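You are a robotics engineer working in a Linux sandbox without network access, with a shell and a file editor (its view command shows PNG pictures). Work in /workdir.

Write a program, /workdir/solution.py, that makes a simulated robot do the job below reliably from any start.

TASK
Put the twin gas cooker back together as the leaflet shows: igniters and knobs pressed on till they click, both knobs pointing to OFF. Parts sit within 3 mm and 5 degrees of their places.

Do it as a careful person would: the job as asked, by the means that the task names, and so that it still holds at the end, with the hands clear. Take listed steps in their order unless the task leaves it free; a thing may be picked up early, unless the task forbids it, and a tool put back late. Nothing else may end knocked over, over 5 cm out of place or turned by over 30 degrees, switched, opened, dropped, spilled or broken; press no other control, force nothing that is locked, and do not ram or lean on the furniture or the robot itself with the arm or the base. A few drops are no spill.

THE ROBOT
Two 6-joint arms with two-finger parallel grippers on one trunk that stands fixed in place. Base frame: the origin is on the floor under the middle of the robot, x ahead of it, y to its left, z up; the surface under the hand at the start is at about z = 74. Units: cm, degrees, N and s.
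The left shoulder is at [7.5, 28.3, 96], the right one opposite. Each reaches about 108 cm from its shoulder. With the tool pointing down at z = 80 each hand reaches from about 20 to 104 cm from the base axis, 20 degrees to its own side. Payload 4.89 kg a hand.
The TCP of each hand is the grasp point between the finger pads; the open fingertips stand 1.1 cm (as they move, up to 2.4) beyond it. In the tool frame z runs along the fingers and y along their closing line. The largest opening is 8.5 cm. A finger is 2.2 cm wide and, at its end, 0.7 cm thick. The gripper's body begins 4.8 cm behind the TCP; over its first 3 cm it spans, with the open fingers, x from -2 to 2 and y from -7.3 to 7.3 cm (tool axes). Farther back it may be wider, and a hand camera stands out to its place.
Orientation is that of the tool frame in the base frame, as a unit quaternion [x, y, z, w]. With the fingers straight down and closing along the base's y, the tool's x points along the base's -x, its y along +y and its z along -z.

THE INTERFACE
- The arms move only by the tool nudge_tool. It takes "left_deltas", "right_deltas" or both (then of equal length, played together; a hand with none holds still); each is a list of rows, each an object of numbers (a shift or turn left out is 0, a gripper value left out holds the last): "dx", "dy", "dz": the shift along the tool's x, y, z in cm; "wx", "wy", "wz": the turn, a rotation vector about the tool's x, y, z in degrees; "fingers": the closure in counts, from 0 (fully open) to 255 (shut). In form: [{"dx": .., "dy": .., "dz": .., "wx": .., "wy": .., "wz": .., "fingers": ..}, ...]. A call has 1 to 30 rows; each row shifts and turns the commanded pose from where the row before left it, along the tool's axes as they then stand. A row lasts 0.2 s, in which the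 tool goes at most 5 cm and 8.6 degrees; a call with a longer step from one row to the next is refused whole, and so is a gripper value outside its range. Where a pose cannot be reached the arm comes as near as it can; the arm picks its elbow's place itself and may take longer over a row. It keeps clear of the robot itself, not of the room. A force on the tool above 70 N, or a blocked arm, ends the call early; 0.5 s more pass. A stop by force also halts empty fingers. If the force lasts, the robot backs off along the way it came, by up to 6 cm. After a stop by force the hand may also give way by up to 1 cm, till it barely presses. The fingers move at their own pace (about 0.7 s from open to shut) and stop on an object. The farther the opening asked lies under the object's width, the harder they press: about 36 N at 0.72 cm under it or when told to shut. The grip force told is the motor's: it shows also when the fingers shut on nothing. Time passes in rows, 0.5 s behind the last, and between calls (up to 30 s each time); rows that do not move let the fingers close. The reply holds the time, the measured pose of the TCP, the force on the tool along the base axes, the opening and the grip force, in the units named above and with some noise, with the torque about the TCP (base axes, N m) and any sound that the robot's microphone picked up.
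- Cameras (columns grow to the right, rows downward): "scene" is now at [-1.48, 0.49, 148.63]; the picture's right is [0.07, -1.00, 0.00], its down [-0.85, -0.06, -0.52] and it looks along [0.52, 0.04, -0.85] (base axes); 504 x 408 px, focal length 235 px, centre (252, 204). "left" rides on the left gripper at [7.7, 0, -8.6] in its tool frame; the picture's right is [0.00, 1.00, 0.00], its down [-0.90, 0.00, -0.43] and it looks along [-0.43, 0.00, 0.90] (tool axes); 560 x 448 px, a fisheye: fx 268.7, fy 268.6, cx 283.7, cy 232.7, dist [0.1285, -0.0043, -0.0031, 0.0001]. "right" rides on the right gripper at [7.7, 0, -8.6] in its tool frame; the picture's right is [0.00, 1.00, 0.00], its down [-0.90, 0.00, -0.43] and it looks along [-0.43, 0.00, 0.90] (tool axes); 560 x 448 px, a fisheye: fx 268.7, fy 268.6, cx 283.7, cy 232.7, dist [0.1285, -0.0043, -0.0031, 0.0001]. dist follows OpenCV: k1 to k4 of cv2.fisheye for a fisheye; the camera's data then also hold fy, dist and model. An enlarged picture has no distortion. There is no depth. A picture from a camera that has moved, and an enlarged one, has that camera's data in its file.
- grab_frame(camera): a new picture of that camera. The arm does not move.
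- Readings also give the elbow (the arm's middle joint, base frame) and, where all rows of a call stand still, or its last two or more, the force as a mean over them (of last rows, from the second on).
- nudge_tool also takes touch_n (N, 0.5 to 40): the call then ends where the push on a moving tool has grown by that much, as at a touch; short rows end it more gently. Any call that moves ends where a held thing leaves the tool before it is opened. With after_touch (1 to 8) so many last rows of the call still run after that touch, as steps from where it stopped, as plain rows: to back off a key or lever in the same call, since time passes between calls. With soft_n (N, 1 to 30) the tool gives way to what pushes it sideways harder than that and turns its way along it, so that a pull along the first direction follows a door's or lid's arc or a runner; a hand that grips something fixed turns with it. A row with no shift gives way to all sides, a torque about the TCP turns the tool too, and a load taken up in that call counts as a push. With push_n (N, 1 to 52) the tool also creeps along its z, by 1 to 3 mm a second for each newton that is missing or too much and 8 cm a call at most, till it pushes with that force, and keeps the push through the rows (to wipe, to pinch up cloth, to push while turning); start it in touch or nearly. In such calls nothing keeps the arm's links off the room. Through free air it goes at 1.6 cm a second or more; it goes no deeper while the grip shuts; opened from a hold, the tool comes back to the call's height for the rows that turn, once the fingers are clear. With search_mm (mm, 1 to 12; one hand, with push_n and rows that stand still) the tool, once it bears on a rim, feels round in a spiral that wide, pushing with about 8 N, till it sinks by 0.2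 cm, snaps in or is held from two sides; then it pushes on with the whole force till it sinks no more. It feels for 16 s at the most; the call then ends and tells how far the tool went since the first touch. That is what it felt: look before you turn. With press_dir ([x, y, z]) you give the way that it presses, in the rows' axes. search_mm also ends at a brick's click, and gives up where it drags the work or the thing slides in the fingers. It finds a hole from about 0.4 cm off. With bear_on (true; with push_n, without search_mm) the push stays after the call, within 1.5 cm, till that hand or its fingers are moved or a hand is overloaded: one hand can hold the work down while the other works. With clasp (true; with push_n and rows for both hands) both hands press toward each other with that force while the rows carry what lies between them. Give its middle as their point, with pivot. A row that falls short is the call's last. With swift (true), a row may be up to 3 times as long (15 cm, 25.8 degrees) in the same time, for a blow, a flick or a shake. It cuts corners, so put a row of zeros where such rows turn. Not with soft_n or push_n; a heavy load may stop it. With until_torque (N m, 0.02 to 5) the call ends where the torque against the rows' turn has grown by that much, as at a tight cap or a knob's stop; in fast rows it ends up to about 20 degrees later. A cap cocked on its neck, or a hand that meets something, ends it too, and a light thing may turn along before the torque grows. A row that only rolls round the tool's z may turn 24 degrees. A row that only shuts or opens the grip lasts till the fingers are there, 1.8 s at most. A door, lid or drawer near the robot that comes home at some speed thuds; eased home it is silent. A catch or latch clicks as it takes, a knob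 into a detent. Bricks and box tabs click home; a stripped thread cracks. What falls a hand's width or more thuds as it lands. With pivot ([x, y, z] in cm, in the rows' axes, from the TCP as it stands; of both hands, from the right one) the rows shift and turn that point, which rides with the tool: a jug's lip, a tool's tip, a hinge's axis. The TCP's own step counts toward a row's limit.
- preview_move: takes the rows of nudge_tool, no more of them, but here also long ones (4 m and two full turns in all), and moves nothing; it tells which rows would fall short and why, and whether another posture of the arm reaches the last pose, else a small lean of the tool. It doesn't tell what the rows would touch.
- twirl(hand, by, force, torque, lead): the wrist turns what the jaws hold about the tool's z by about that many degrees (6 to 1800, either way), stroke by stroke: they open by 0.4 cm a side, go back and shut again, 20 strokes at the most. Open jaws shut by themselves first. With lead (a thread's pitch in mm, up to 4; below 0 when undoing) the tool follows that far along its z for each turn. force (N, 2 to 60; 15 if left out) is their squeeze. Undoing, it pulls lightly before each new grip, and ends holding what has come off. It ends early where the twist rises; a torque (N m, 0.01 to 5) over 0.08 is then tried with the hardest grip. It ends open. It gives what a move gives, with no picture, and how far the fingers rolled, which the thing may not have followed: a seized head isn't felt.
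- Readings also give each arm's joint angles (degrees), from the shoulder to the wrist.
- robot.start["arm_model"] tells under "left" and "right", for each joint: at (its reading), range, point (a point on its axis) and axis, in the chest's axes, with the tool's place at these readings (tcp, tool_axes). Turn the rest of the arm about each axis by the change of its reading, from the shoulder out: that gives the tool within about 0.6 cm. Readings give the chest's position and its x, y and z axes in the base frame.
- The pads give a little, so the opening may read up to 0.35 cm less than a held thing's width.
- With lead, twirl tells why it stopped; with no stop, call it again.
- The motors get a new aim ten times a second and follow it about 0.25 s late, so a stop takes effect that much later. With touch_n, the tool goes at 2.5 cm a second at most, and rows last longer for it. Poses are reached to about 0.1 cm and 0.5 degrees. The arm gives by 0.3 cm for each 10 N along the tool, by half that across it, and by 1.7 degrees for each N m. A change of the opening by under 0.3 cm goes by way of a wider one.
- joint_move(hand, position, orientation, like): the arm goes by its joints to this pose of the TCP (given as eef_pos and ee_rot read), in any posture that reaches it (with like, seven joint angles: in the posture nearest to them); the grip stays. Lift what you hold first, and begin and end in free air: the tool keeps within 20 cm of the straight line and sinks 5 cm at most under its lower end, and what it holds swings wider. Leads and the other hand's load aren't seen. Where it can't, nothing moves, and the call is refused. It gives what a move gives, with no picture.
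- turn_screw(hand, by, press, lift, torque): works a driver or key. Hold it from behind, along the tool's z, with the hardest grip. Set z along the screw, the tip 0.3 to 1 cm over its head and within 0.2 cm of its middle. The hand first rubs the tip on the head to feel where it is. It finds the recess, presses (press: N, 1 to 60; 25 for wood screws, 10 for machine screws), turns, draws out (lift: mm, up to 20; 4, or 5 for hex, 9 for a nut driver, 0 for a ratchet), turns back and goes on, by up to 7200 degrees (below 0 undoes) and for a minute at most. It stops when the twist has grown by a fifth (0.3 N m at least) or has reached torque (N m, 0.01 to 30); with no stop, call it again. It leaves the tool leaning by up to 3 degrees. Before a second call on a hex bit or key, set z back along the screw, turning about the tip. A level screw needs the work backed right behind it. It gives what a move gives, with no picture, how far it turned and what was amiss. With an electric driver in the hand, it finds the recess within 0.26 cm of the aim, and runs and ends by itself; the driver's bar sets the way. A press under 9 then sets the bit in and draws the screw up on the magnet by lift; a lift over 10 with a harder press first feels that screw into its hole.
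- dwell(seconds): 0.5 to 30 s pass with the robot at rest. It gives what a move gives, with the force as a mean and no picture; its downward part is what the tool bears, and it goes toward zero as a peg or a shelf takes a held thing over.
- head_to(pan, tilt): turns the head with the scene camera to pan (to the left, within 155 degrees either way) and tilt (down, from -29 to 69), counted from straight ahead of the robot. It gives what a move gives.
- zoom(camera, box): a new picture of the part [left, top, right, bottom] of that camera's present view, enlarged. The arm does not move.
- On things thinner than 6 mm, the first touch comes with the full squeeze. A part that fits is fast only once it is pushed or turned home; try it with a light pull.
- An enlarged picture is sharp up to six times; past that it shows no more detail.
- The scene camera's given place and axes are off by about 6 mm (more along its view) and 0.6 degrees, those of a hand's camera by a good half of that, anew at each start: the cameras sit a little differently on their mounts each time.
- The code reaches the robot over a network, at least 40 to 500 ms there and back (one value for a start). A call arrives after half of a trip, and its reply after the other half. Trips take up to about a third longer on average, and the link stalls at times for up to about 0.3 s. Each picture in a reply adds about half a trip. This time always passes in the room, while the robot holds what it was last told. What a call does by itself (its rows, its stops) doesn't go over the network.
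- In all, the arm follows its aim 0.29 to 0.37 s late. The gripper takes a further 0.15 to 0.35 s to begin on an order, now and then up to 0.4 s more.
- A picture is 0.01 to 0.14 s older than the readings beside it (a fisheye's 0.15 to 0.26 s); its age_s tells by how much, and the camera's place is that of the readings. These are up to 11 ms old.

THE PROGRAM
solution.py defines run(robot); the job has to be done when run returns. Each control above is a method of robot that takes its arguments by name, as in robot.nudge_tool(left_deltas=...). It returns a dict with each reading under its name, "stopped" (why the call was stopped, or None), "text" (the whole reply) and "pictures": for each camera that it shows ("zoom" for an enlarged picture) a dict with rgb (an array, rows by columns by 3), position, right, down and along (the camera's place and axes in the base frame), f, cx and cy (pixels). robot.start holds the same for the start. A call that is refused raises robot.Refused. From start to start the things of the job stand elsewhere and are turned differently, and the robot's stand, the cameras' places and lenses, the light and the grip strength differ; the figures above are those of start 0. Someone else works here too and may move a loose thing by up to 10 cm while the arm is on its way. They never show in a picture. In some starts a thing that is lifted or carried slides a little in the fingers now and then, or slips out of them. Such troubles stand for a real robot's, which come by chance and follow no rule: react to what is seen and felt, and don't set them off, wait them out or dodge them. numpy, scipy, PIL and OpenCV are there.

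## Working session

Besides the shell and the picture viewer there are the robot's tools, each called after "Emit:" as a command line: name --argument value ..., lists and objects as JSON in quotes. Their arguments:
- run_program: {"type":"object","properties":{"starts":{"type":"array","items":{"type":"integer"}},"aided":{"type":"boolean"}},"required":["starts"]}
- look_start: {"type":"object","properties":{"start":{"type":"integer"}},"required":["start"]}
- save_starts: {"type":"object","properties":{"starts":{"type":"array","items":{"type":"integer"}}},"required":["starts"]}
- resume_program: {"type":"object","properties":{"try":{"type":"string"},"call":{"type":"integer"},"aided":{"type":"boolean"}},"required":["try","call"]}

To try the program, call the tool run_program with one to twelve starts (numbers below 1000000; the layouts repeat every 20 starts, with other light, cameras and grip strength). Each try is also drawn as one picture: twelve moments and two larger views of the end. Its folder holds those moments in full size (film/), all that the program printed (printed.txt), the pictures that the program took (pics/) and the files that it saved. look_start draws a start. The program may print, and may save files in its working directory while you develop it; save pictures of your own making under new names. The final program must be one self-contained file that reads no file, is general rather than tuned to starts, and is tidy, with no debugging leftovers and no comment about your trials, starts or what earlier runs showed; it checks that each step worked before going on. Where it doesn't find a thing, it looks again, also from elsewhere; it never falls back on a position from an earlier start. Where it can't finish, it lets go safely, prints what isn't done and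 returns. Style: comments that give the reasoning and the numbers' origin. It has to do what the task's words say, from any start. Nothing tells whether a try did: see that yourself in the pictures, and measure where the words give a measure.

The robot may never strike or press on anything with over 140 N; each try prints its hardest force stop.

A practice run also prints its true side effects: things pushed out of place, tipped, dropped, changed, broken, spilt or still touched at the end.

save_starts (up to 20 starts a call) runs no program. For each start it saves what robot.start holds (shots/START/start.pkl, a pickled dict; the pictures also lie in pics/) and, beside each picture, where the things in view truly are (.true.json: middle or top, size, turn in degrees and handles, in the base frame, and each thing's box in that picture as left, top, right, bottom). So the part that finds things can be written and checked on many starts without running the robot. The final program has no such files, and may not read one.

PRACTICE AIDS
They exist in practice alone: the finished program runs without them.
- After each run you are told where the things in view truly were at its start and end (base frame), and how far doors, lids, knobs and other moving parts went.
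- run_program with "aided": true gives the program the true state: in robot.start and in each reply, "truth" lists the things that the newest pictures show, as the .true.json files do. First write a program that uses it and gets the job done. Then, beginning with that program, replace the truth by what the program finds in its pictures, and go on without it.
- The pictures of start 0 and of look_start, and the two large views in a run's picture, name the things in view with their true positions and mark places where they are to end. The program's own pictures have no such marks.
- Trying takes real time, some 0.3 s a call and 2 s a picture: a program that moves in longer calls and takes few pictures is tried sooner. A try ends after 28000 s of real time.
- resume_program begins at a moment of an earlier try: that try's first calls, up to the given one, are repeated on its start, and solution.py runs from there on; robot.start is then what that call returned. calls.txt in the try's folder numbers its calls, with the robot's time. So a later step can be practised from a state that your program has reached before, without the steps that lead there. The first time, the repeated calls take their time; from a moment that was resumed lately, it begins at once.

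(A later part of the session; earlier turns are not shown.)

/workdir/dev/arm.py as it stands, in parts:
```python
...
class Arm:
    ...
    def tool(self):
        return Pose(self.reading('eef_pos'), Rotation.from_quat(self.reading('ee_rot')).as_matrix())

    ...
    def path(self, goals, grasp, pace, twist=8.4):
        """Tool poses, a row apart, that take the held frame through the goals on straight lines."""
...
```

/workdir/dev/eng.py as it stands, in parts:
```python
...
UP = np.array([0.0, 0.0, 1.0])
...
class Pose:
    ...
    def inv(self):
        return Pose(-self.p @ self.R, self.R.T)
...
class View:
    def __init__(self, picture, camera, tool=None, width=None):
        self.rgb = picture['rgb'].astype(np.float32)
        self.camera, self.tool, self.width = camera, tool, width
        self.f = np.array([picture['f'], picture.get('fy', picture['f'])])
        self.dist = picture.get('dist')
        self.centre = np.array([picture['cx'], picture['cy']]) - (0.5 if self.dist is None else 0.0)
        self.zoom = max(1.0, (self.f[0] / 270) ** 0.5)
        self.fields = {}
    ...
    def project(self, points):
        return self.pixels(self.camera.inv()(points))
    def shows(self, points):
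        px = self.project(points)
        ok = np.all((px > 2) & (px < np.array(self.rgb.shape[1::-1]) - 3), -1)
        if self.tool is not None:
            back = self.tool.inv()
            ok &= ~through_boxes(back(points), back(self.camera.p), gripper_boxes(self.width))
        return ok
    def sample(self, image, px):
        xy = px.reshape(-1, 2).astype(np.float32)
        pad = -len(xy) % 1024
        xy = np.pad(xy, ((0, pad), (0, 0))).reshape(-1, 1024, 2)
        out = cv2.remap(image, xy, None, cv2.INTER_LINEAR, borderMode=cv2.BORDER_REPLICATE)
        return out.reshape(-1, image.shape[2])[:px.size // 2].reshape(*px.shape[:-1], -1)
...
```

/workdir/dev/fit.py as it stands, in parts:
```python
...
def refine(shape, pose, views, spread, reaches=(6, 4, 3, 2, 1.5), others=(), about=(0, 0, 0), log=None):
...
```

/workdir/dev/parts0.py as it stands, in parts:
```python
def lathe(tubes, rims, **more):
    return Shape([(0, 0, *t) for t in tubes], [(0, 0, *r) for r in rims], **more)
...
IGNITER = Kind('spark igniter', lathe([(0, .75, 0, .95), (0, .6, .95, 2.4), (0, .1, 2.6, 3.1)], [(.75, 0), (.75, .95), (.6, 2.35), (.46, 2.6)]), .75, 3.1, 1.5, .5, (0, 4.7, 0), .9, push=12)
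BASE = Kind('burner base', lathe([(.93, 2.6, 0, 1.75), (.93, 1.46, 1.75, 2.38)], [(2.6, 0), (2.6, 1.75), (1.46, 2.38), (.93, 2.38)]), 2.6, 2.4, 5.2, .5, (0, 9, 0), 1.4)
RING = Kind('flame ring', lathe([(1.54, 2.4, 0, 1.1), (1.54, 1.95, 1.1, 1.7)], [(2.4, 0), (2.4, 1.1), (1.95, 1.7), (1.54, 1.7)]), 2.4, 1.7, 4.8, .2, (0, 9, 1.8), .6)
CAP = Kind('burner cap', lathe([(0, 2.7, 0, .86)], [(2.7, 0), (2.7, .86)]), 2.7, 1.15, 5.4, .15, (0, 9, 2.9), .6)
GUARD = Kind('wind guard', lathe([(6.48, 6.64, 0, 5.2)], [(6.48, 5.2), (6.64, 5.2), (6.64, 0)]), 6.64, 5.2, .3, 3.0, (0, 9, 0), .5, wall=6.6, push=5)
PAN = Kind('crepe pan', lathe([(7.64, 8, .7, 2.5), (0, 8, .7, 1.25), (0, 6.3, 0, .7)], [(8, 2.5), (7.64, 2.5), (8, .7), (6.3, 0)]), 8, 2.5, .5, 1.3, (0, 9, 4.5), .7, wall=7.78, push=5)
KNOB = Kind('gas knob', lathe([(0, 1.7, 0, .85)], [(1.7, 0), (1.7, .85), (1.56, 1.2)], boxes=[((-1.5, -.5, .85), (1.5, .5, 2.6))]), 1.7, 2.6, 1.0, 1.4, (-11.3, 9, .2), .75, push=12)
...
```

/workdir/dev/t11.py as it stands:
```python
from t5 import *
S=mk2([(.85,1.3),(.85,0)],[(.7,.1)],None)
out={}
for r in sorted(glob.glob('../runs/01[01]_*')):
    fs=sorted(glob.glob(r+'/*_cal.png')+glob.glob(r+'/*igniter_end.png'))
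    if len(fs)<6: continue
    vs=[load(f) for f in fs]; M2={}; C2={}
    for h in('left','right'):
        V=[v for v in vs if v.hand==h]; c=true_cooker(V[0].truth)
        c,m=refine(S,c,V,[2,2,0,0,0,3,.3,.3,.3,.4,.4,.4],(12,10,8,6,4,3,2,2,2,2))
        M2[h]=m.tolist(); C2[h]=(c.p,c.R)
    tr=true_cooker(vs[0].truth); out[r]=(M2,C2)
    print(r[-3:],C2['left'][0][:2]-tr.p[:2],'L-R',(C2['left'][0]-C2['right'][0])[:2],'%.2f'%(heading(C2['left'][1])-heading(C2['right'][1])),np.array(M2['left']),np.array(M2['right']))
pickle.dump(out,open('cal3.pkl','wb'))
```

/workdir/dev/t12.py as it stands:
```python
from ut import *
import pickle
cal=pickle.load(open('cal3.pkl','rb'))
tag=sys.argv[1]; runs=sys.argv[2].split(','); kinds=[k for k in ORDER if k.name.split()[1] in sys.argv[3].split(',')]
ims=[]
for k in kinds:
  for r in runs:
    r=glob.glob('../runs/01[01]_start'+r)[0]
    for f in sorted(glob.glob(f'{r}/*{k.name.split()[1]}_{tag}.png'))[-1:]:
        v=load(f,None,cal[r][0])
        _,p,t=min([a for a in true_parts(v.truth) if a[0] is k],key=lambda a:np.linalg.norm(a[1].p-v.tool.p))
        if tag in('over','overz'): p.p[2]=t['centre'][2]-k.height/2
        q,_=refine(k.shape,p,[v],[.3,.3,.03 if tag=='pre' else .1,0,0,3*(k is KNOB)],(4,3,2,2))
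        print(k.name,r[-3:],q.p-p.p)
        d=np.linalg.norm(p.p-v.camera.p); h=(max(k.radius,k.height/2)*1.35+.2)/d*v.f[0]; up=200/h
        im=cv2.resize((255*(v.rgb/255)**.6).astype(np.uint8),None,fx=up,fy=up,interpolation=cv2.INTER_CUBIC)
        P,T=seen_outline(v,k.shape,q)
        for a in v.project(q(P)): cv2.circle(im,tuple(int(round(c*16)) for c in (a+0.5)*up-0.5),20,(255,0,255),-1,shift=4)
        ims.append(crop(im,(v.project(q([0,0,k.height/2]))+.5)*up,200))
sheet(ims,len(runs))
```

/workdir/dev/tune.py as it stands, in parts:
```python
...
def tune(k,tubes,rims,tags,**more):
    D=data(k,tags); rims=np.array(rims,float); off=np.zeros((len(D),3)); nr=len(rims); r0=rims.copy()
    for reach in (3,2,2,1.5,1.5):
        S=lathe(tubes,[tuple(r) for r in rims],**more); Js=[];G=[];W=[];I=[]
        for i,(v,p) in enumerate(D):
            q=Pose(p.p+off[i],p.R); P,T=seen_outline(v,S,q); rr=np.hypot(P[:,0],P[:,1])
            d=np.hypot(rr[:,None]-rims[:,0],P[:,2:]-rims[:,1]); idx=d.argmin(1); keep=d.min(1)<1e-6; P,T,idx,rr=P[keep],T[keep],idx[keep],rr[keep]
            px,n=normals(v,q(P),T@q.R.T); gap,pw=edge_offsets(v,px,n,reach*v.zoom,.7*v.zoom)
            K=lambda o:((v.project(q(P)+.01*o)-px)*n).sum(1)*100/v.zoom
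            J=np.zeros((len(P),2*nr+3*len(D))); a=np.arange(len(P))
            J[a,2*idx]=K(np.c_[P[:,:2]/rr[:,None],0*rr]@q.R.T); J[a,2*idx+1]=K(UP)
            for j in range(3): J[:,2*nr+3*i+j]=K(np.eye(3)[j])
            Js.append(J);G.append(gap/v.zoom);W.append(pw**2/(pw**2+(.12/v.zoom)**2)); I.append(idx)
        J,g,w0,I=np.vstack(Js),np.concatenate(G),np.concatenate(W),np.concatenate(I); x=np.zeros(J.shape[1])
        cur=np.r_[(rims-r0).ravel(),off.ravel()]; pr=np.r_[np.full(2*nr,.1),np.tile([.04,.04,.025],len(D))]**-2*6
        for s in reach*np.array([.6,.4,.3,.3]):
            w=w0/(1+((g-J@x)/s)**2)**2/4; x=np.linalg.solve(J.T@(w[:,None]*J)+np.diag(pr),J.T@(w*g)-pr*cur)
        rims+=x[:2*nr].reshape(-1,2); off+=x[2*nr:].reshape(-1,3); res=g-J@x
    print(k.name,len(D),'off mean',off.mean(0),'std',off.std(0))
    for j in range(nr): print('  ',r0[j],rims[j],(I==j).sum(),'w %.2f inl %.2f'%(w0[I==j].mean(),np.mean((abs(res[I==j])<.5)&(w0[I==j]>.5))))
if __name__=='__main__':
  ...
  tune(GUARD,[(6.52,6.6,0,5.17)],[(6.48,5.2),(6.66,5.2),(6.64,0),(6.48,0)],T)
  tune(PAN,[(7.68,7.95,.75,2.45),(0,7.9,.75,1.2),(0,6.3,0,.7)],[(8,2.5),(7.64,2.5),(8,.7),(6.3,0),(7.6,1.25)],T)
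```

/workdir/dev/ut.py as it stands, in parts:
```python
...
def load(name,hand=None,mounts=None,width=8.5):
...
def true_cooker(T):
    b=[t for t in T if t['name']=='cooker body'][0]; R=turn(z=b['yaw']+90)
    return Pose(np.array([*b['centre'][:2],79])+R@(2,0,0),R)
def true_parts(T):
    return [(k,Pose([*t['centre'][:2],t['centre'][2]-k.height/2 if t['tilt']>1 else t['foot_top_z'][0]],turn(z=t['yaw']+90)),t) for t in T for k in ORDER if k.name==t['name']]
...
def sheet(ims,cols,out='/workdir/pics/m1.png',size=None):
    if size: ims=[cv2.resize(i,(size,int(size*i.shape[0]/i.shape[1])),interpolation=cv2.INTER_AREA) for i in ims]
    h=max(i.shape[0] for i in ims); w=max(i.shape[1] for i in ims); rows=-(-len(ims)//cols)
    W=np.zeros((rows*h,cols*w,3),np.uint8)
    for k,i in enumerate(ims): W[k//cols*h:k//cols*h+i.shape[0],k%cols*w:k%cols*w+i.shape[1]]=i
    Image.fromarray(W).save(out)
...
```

View /workdir/pics/m1.png

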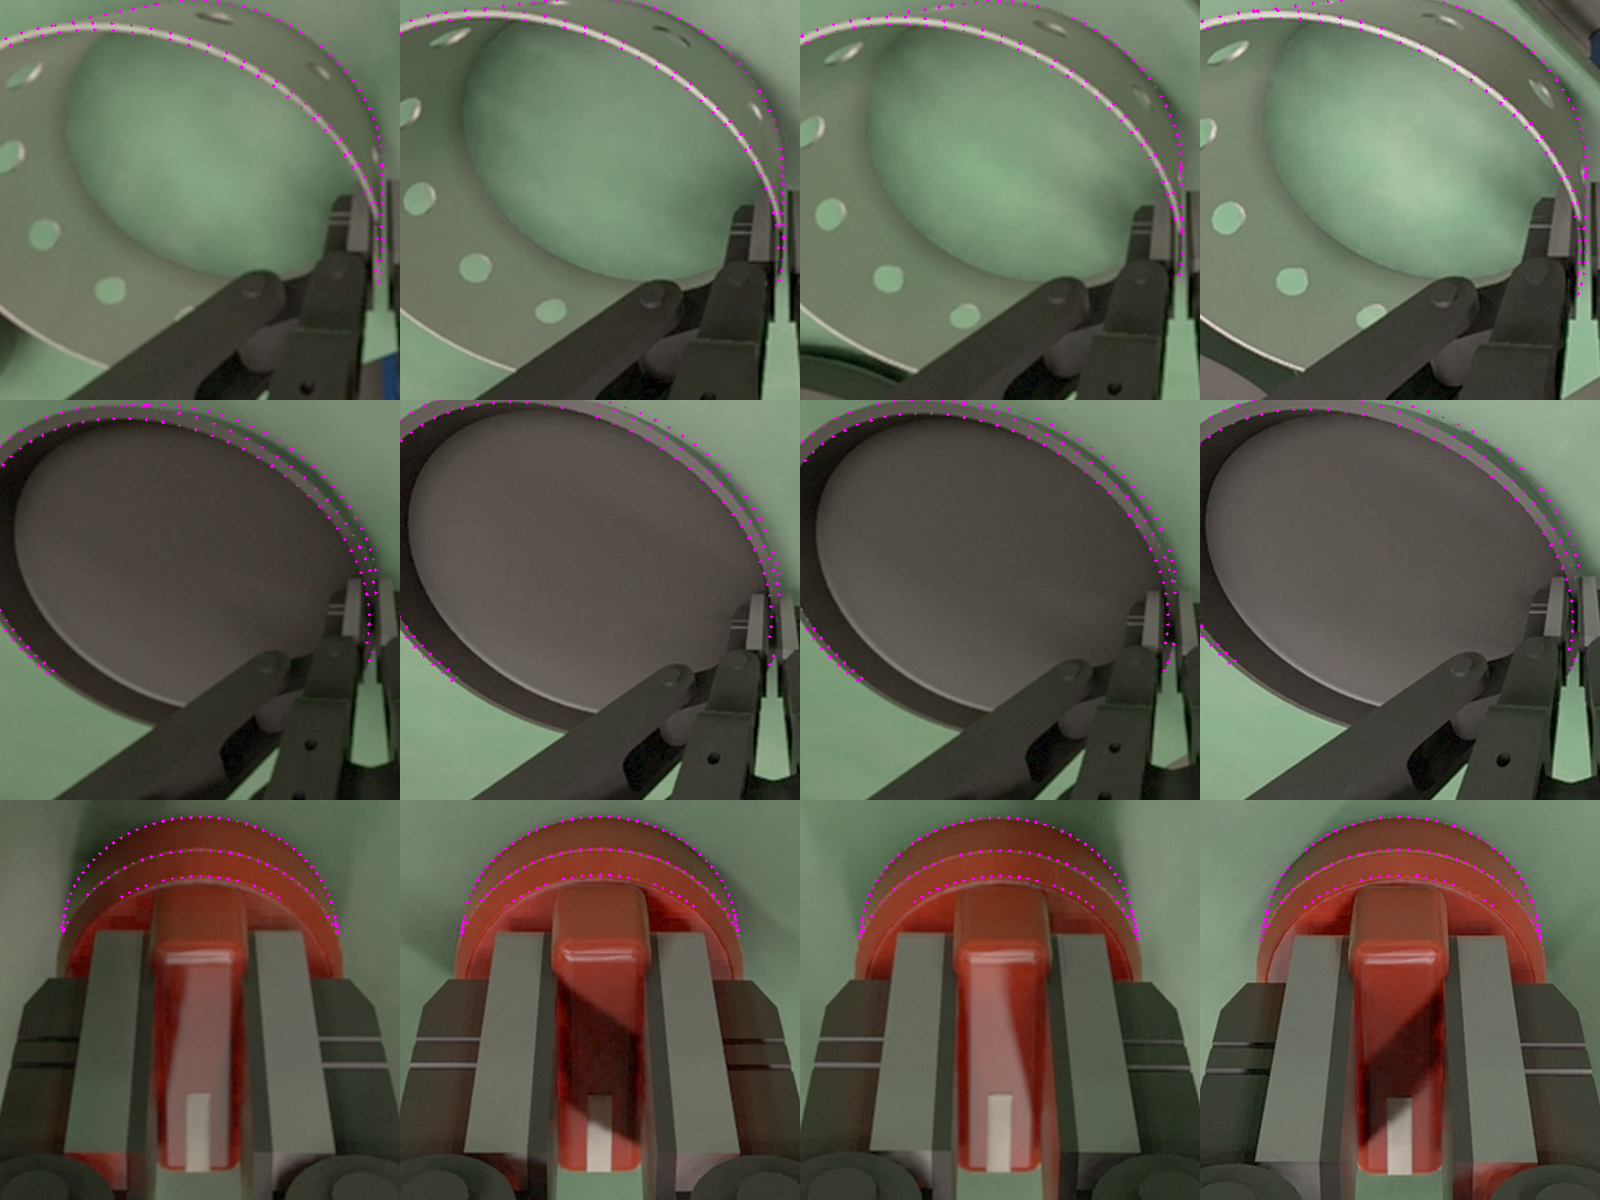

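```bash
cd /workdir/dev; sed -i 's/np.tile(\[.04,.04,.025\],len(D))\]\*\*-2\*6/np.tile([.1,.1,.04],len(D))]**-2*1/' tune.py; sed -i "s/    for j in range(nr): print/    o=np.array([v.tool.R.T@a for (v,p),a in zip(D,off)]); z=np.array([v.dist is None for v,p in D]); print('  tool frame: zoom',o[z].mean(0),'fish',o[~z].mean(0))\n    for j in range(nr): print/" tune.py; sed -i "s/,(6.3,0),(7.6,1.25)/,(7.6,1.25)/" tune.py; cat >> tune.py <<'E'
  tune(KNOB,[(0,1.65,0,.8)],[(1.7,0),(1.7,.85),(1.5,1.2)],T,boxes=[((-1.5,-.45,.85),(1.5,.45,2.55))])
E
python tune.py;  python t12.py pre 201,203,204,210 igniter,guard,pan,knob >/dev/null
```

```text
spark igniter 46 off mean [ 0.001 -0.01   0.   ] std [0.029 0.029 0.003]
  tool frame: zoom [-0.011  0.009 -0.001] fish [ 0.003 -0.028 -0.   ]
   [0.75 0.  ] [0.724 0.048] 1296 w 0.89 inl 0.55
   [0.75 0.95] [0.738 0.95 ] 1612 w 0.81 inl 0.47
   [0.6  2.35] [0.594 2.401] 1849 w 0.82 inl 0.44
   [0.46 2.6 ] [0.403 2.637] 1363 w 0.72 inl 0.39
burner base 42 off mean [-0.003 -0.021  0.   ] std [0.037 0.059 0.018]
  tool frame: zoom [ 0.014  0.016 -0.01 ] fish [ 0.025 -0.035  0.009]
   [2.6 0. ] [ 2.584 -0.015] 1674 w 0.83 inl 0.56
   [2.6  1.78] [2.579 1.788] 3520 w 0.94 inl 0.81
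   [1.46 1.8 ] [1.491 1.84 ] 1780 w 0.87 inl 0.60
   [1.4 2.4] [1.371 2.432] 2893 w 0.92 inl 0.71
   [0.93 2.4 ] [0.932 2.437] 2610 w 0.90 inl 0.81
flame ring 35 off mean [-0.004 -0.008  0.001] std [0.037 0.035 0.02 ]
  tool frame: zoom [ 0.004  0.    -0.011] fish [ 0.013 -0.001  0.008]
   [2.4 0. ] [2.382 0.057] 1392 w 0.96 inl 0.80
   [2.4 1.1] [2.379 1.073] 2745 w 0.89 inl 0.61
   [1.95 1.1 ] [1.99  1.134] 1651 w 0.90 inl 0.70
   [1.87 1.7 ] [1.871 1.728] 2693 w 0.92 inl 0.77
   [1.54 1.7 ] [1.524 1.731] 2495 w 0.97 inl 0.92
   [1.54 0.  ] [1.533 0.141] 1193 w 0.87 inl 0.76
burner cap 27 off mean [ 0.002 -0.     0.001] std [0.037 0.032 0.011]
  tool frame: zoom [-0.001  0.024 -0.003] fish [-0.001 -0.016  0.002]
   [2.7 0. ] [2.699 0.051] 1207 w 0.88 inl 0.72
   [2.67 0.9 ] [2.659 0.952] 2470 w 0.92 inl 0.67
wind guard 28 off mean [ 0.006 -0.009  0.   ] std [0.045 0.045 0.009]
  tool frame: zoom [-0.018  0.018  0.   ] fish [-0.006 -0.03  -0.   ]
   [6.48 5.2 ] [6.434 5.202] 1775 w 0.99 inl 0.84
   [6.66 5.2 ] [6.608 5.232] 1832 w 0.92 inl 0.74
   [6.64 0.  ] [6.601 0.028] 804 w 0.80 inl 0.62
   [6.48 0.  ] [ 6.491 -0.051] 1292 w 0.79 inl 0.52
crepe pan 25 off mean [ 0.006 -0.014  0.001] std [0.049 0.044 0.014]
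  tool frame: zoom [-0.029  0.006 -0.007] fish [ 0.    -0.039  0.004]
   [8.  2.5] [7.973 2.494] 1691 w 0.96 inl 0.81
   [7.64 2.5 ] [7.613 2.501] 1702 w 0.91 inl 0.86
   [8.  0.7] [7.974 0.695] 633 w 0.48 inl 0.10
   [7.6  1.25] [7.438 1.419] 1586 w 0.95 inl 0.63
gas knob 18 off mean [-0.003 -0.004  0.001] std [0.049 0.039 0.004]
  tool frame: zoom [-0.015  0.023 -0.002] fish [ 0.002 -0.02   0.   ]
   [1.7 0. ] [1.697 0.054] 678 w 0.90 inl 0.75
   [1.7  0.85] [1.698 0.853] 774 w 0.81 inl 0.58
   [1.5 1.2] [1.526 1.226] 527 w 0.88 inl 0.64
```

View /workdir/pics/m1.png

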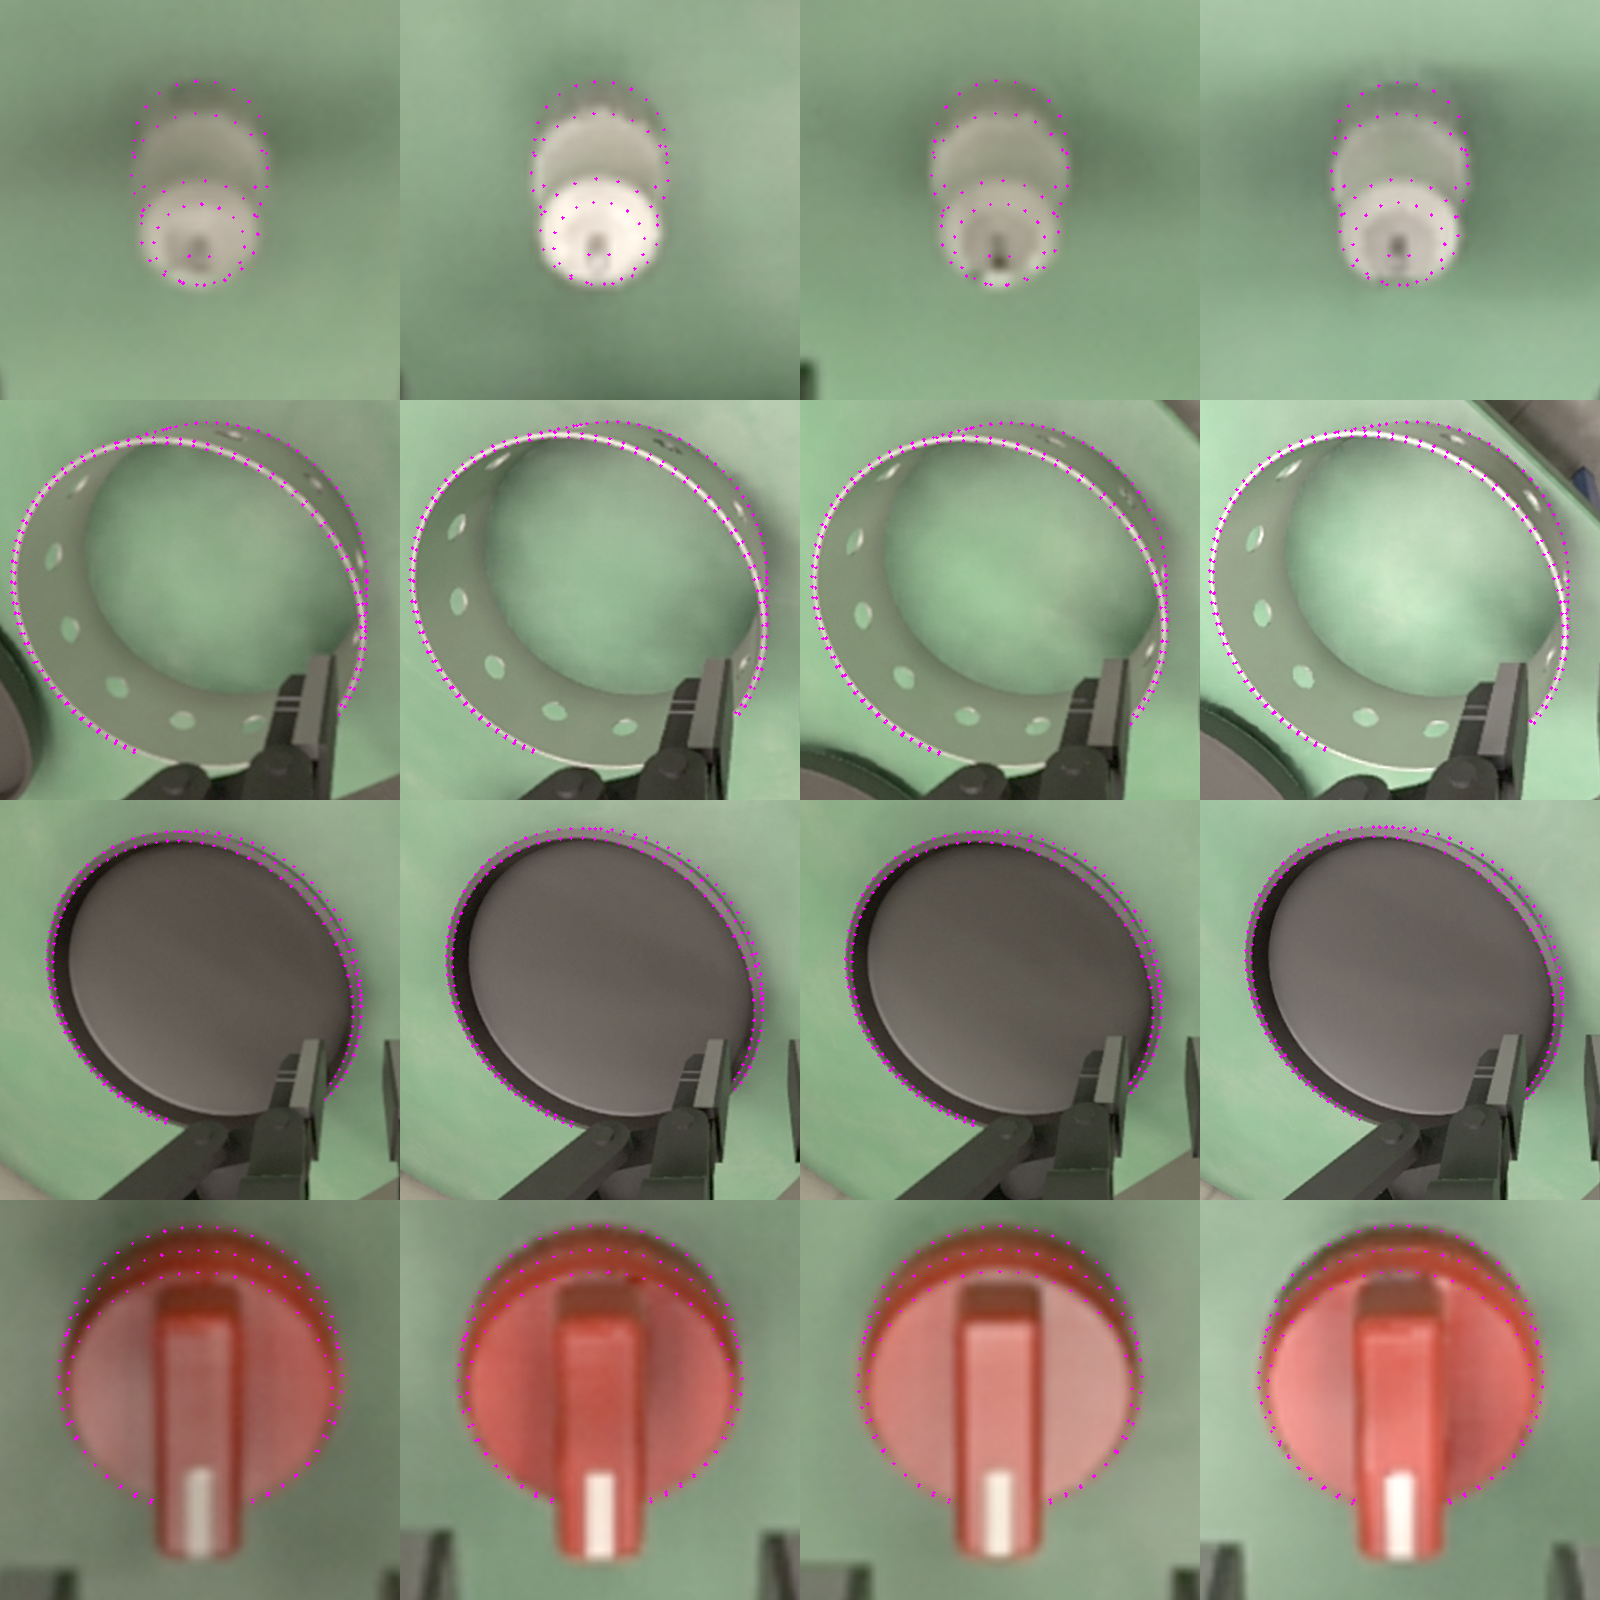

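```bash
cd /workdir/dev; sed -i "s/ - (0.5 if self.dist is None else 0.0)/ - 0.5/" eng.py; python t11.py | cut -c1-60 | head -4; python tune.py | grep -v "^   \["; python - <<'E'
exec(open('ut.py').read())
import pickle
cal=pickle.load(open('cal3.pkl','rb'))
ims=[]
for r in ('201','203','204','210'):
    r=glob.glob('../runs/01[01]_start'+r)[0]
    f=sorted(glob.glob(f'{r}/*knob_pre.png'))[-1]; v=load(f,None,cal[r][0])
    _,p,t=min([a for a in true_parts(v.truth) if a[0] is KNOB],key=lambda a:np.linalg.norm(a[1].p-v.tool.p))
    q,_=refine(lathe([(0,1.65,0,.8)],[(1.7,0.05),(1.7,.85),(1.53,1.22)],boxes=[((-1.5,-.45,.85),(1.5,.45,2.55))]),p,[v],[.3,.3],(4,3,2,2))
    g=np.arange(-2,2.001,.01); X,Y=np.meshgrid(g,g); px=v.project(q(np.dstack([X,Y,0*X+2.62])))
    im=v.sample(v.rgb,px).astype(np.uint8).copy(); im[::50,::5]=255; im[::5,::50]=255; ims.append(im)
sheet(ims,4)
E
```

```text
201 [ 0.062 -0.034] L-R [0.04  0.011] 0.19 [-0.034  0.039 -0
202 [0.09  0.044] L-R [0.026 0.058] 0.08 [-0.116 -0.223  0.1
203 [-0.025  0.027] L-R [ 0.004 -0.026] 0.02 [-0.092  0.157 
204 [0.016 0.012] L-R [0.002 0.009] 0.06 [-0.21   0.051 -0.3
spark igniter 46 off mean [ 0.003 -0.009  0.   ] std [0.032 0.029 0.004]
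  tool frame: zoom [-0.008  0.002 -0.001] fish [-0.001 -0.021 -0.   ]
burner base 42 off mean [-0.004 -0.02   0.   ] std [0.034 0.049 0.016]
  tool frame: zoom [ 0.026  0.003 -0.008] fish [ 0.007 -0.021  0.008]
flame ring 35 off mean [-0.004 -0.011  0.001] std [0.036 0.038 0.018]
  tool frame: zoom [ 0.016 -0.014 -0.01 ] fish [-0.001  0.012  0.007]
burner cap 27 off mean [0.005 0.001 0.001] std [0.033 0.025 0.011]
  tool frame: zoom [ 0.002  0.009 -0.003] fish [-0.008 -0.003  0.001]
wind guard 28 off mean [ 0.006 -0.005  0.   ] std [0.04  0.039 0.009]
  tool frame: zoom [-0.018  0.008  0.001] fish [-0.008 -0.017 -0.001]
crepe pan 25 off mean [ 0.008 -0.005  0.001] std [0.04  0.041 0.012]
  tool frame: zoom [-0.019  0.003 -0.005] fish [-0.005 -0.024  0.002]
gas knob 18 off mean [-0.005  0.003  0.001] std [0.041 0.044 0.004]
  tool frame: zoom [-0.009  0.015 -0.001] fish [-0.01  -0.006 -0.001]
```

View /workdir/pics/m1.png

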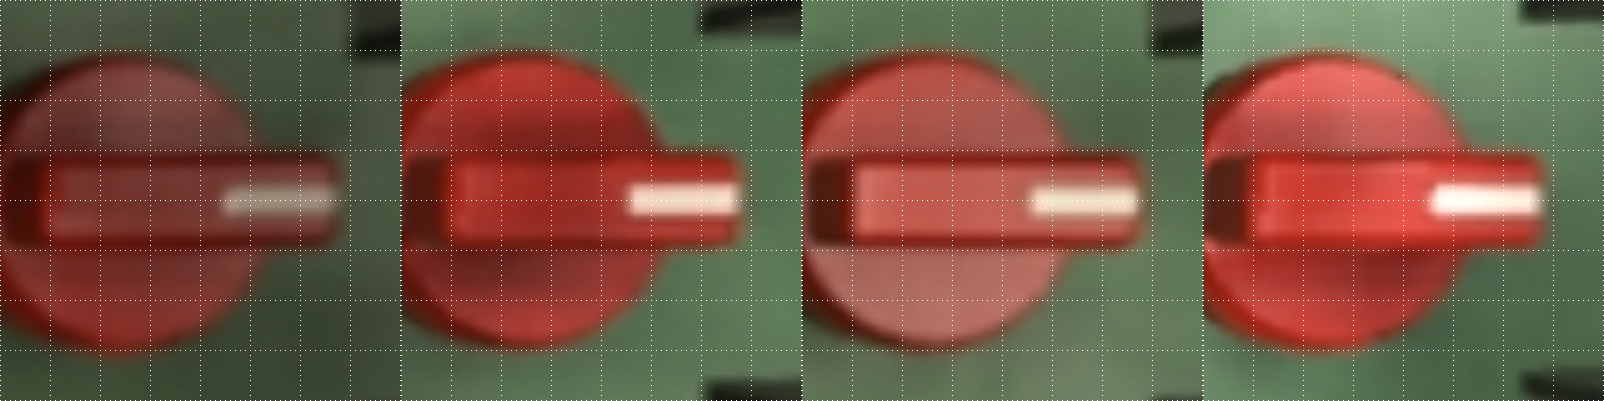

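```bash
cd /workdir/dev; cat > t13.py <<'E'
from ut import *
import pickle
cal=pickle.load(open('cal3.pkl','rb'))
face={IGNITER:(.35,2.6),BASE:(2.0,1.8),RING:(1.7,1.73),CAP:(1.6,1.1),GUARD:(6.52,5.2),PAN:(5,1.3),KNOB:(1.2,1.2)}
a=np.arange(12)*np.pi/6; C=np.c_[np.cos(a),np.sin(a),0*a]
S={}
def feat(c): s=c.sum(-1)+15; return np.stack([(c[...,0]-c[...,1])/s,(c[...,1]-c[...,2])/s,s/3],-1)
for f in sorted(glob.glob('../runs/01[013]_*/*_survey.png')+glob.glob('../runs/01[013]_*/*_pre.png')+glob.glob('../runs/01[013]_*/*_end.png')):
    r=os.path.dirname(f); v=load(f,None,cal[r][0] if r in cal else None)
    F=feat(v.rgb[::4,::4]).reshape(-1,3); g=F[F[:,0]<-.06]; tab=np.median(g,0); tag=f.split('_')[-1][:-4]
    S.setdefault(('table',tag),[]).append(tab)
    for k,p,t in true_parts(v.truth):
        if tag!='survey' and (k.name.split()[1] not in f or np.linalg.norm((p.p-v.tool.p)[:2])>k.wall+1): continue
        if tag=='survey' and p.p[2]>75: continue
        P=p(C*face[k][0]+UP*face[k][1]); ok=v.shows(P)
        if ok.mean()<.7 or np.linalg.norm(p.p-v.camera.p)>50: continue
        c=np.median(feat(v.sample(v.rgb,v.project(P[ok]))),0); c[2]/=tab[2]
        S.setdefault((k.name,tag),[]).append(c)
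for k,a in sorted(S.items()):
    a=np.array(a); print('%-14s %-7s %3d'%(*k,len(a)),*[np.percentile(a[:,i],[0,5,50,95,100]).round(2) for i in range(3)])
E
python t13.py; python - <<'E'
exec(open('/workdir/dev/ut.py').read())
import pickle
for s in range(20):
    T=json.load(open(glob.glob(f'/workdir/shots/{s}/pics/*scene.true.json')[0])); T=T if isinstance(T,list) else list(T.values())[0]
    c=true_cooker(T); l=[t for t in T if t['name']=='leaflet'][0]; print(c.inv()(l['centre'])[:2].round(1),l['yaw'],end='; ')
E
```

```text
burner base    end      21 [0.   0.   0.01 0.02 0.02] [-0.   -0.    0.02  0.03  0.03] [1.32 1.34 1.53 1.6  1.61]
burner base    pre      22 [-0.   -0.    0.01  0.02  0.02] [-0.   -0.    0.02  0.03  0.03] [1.31 1.34 1.62 2.08 2.19]
burner base    survey   36 [-0.01 -0.    0.    0.02  0.02] [-0.   -0.    0.    0.02  0.03] [1.76 1.78 1.97 2.16 2.32]
burner cap     end      14 [0.01 0.01 0.03 0.04 0.04] [0.01 0.01 0.04 0.05 0.05] [0.33 0.33 0.37 0.41 0.42]
burner cap     pre      15 [0.01 0.01 0.02 0.03 0.04] [0.   0.01 0.03 0.04 0.05] [0.32 0.34 0.43 0.56 0.63]
burner cap     survey   73 [0.01 0.01 0.03 0.03 0.04] [0.   0.   0.03 0.04 0.04] [0.44 0.46 0.71 0.8  0.82]
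crepe pan      end      15 [0.01 0.01 0.02 0.04 0.04] [0.   0.01 0.03 0.04 0.05] [0.34 0.34 0.53 0.62 0.67]
crepe pan      pre      29 [0.01 0.01 0.02 0.03 0.04] [0.   0.01 0.02 0.04 0.04] [0.39 0.41 0.48 0.57 0.58]
crepe pan      survey  116 [0.01 0.01 0.03 0.03 0.03] [-0.    0.    0.03  0.03  0.04] [0.42 0.44 0.64 0.8  0.82]
flame ring     end      17 [0.11 0.11 0.13 0.14 0.14] [0.23 0.24 0.25 0.26 0.27] [0.62 0.63 0.68 0.73 0.74]
flame ring     pre      27 [0.09 0.11 0.13 0.14 0.14] [0.21 0.23 0.25 0.27 0.27] [0.54 0.55 0.74 1.22 1.67]
flame ring     survey   63 [-0.01 -0.    0.04  0.1   0.11] [0.03 0.06 0.19 0.22 0.22] [0.81 0.84 1.32 1.98 2.25]
gas knob       end      13 [0.38 0.38 0.4  0.42 0.43] [0.02 0.03 0.04 0.05 0.05] [0.45 0.45 0.52 0.56 0.57]
gas knob       pre      13 [0.18 0.19 0.33 0.4  0.41] [0.   0.02 0.03 0.03 0.03] [0.53 0.53 0.79 1.13 1.15]
gas knob       survey   24 [0.15 0.15 0.18 0.26 0.33] [0.01 0.01 0.01 0.03 0.03] [0.78 0.94 1.27 1.34 1.36]
spark igniter  end      22 [0.01 0.01 0.02 0.03 0.03] [0.01 0.02 0.04 0.04 0.05] [1.12 1.13 1.32 1.55 1.66]
spark igniter  pre      27 [0.   0.   0.02 0.03 0.03] [0.02 0.02 0.04 0.05 0.05] [1.04 1.09 1.27 1.87 1.99]
spark igniter  survey   25 [-0.05 -0.02 -0.    0.01  0.01] [0.   0.01 0.03 0.05 0.06] [1.26 1.39 1.84 2.11 2.27]
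table          end     125 [-0.13 -0.12 -0.11 -0.09 -0.09] [0.08 0.09 0.11 0.13 0.13] [ 94.67  97.73 113.   139.2  149.33]
table          pre     170 [-0.12 -0.11 -0.1  -0.09 -0.08] [0.08 0.08 0.11 0.12 0.13] [ 86.33  93.3  114.83 141.18 164.33]
table          survey  116 [-0.1  -0.1  -0.09 -0.09 -0.09] [0.08 0.08 0.1  0.12 0.12] [101.83 106.   125.   153.5  167.  ]
wind guard     end      22 [0.01 0.01 0.02 0.03 0.03] [0.01 0.01 0.03 0.04 0.05] [0.86 1.05 1.37 1.58 1.71]
wind guard     pre      25 [-0.1  -0.08 -0.01  0.    0.  ] [0.02 0.03 0.06 0.1  0.11] [0.67 0.73 1.2  1.39 1.47]
wind guard     survey   76 [-0.06 -0.03 -0.02 -0.01 -0.01] [0.03 0.03 0.05 0.08 0.09] [0.82 0.92 1.19 1.4  1.49]Traceback (most recent call last):
  File "<stdin>", line 5, in <module>
  File "<string>", line 18, in true_cooker
TypeError: 'float' object is not iterable
```

```bash
cd /workdir/dev; cat > t14.py <<'E'
import tune
from tune import *
class K: name='cooker ring'
def data(k,tags):
    out=[]
    for r in cal:
        for f in sorted(glob.glob(r+'/*_cal.png')+glob.glob(r+'/*igniter_end.png')+glob.glob(r+'/*igniter_over.png')+glob.glob(r+'/*ring_end.png')):
            v=load(f,None,cal[r][0]); c=Pose(*cal[r][1][v.hand])
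            for s in (1,-1):
                p=c@Pose([0,9*s,0])
                if v.shows(p.p[None])[0]: out.append((v,p))
    return out
tune_=tune
import tune as T; T.data=data
T.tune(K,[(5.87,6.1,0,.5)],[(5.82,0),(5.82,.58),(6.12,.58),(6.35,0)],None)
E
python t14.py; python - <<'E'
exec(open('/workdir/dev/ut.py').read())
for s in range(20):
    T=json.load(open(glob.glob(f'/workdir/shots/{s}/pics/*scene.true.json')[0]))
    if s==0: print(str(T)[:400])
E
sed -n 1,35p t3.py
```

```text
cooker ring 245 off mean [-0.    -0.001  0.   ] std [0.014 0.017 0.01 ]
  tool frame: zoom [-0.     0.001  0.   ] fish [-0.005 -0.004 -0.   ]
   [5.82 0.  ] [5.751 0.051] 15872 w 0.92 inl 0.64
   [5.82 0.58] [5.789 0.624] 19005 w 0.92 inl 0.92
   [6.12 0.58] [6.11  0.598] 18909 w 0.93 inl 0.87
   [6.35 0.  ] [6.315 0.03 ] 14493 w 0.99 inl 0.69
{'time_s': 0.0, 'things': [{'name': 'cooker body', 'centre': [52.4, 5.9, 77.2], 'size': [36.0, 26.0, 6.4], 'yaw': -90.0, 'tilt': 0, 'foot_top_z': [74.0, 80.4], 'box': [193, 154, 297, 217]}, {'name': 'burner base', 'centre': [34.0, 34.0, 75.2], 'size': [5.2, 4.9, 2.4], 'yaw': 103.0, 'tilt': 0, 'foot_top_z': [74.0, 76.4], 'box': [156, 215, 172, 230]}, {'name': 'flame ring', 'centre': [53.2, 32.3, 74
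from ut import *
import pickle
runs=sorted(glob.glob('/workdir/runs/01[01]_start*')); out={}; R={}
def locate(shape,pose,v,reach,step,yaws=(0,),blur=1.5,others=()):
    sh=grid(reach,reach,step); best=None
    for y in yaws:
        c=pose@Pose(R=turn(z=y)); sc=sweep(v,shape,c,sh,blur,others); k=sc.argmax()
        if best is None or sc[k]>best[0]: best=sc[k],Pose(c.p+sh[k],c.R)
    return best
for r in runs:
    fs=sorted(glob.glob(r+'/*_cal.png'))
    if not fs: continue
    vs=[load(f) for f in fs]; tr=true_cooker(vs[0].truth); M={}; C={}
    for h in('left','right'):
        V=[v for v in vs if v.hand==h]; t0=time.time()
        s,c=locate(COOKER,shifted(tr,np.array([1.2,-.8,0,0,0,1])),V[1],3,.25,(-2,-1,0,1,2),2.5)
        log=[]; c,m=refine(COOKER,c,V,[2,2,1,0,0,3,.3,.3,.3,.4,.4,.4],(12,8,6,4,3,2,1.5,1.5),log=log)
        M[h]=m.tolist(); C[h]=c
        g=np.concatenate([l[4] for l in log]); w=np.concatenate([l[5] for l in log])
        print(r[-3:],h[0],'%.2f'%s,c.p-tr.p,'%.2f'%(heading(c.R)-heading(tr.R)),m,'med %.2f'%np.median(abs(g[w>.5])),'%.1fs'%(time.time()-t0))
        for v,P,px,n,gap,w in log:
            jy=9*np.sign(P[:,1]); 
            for name,ctr in (('jet',np.c_[0*jy,jy]),('spin',np.c_[0*jy-11.3,jy])):
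                d=P[:,:2]-ctr; rr=np.hypot(*d.T); o=np.c_[d/rr[:,None],0*rr]
                v.camera=shifted(v.tool@LENS,m); k=((v.project(c(P+.01*o))-v.project(c(P)))*n).sum(1)*100
                eye=c.inv()(v.camera.p); face=((eye[:2]-P[:,:2])*o[:,:2]).sum(1)/(eye[2]-P[:,2])
                for i in np.flatnonzero((rr<(6.5 if name=='jet' else 1))&(w>.5)&(abs(k)>3)): R.setdefault((name,round(rr[i],2),round(P[i,2],2)),[]).append((gap[i]/k[i],face[i]))
            for name,sel,o in (('front',P[:,0]<-14.9,(-1,0,0)),('back',P[:,0]>8.9,(1,0,0)),('side',abs(P[:,1])>17.9,None)):
                o=np.c_[0*jy,jy/9,0*jy] if o is None else np.array(o); k=((v.project(c(P+.01*o))-v.project(c(P)))*n).sum(1)*100
                for i in np.flatnonzero(sel&(w>.5)): R.setdefault((name,0,0),[]).append((gap[i]/k[i],0))
    out[r]=(M,{h:(C[h].p,C[h].R) for h in C})
pickle.dump(out,open('cal.pkl','wb'))
for k,a in sorted(R.items()):
    a=np.array(a)
    if len(a)>200: print(k,len(a),'dr q25/50/75',np.percentile(a[:,0],[25,50,75]),'by facing',np.array([np.median(a[s,0]) if s.sum()>20 else np.nan for s in (a[:,1]<-.2,abs(a[:,1])<=.2,a[:,1]>.2)]))
```

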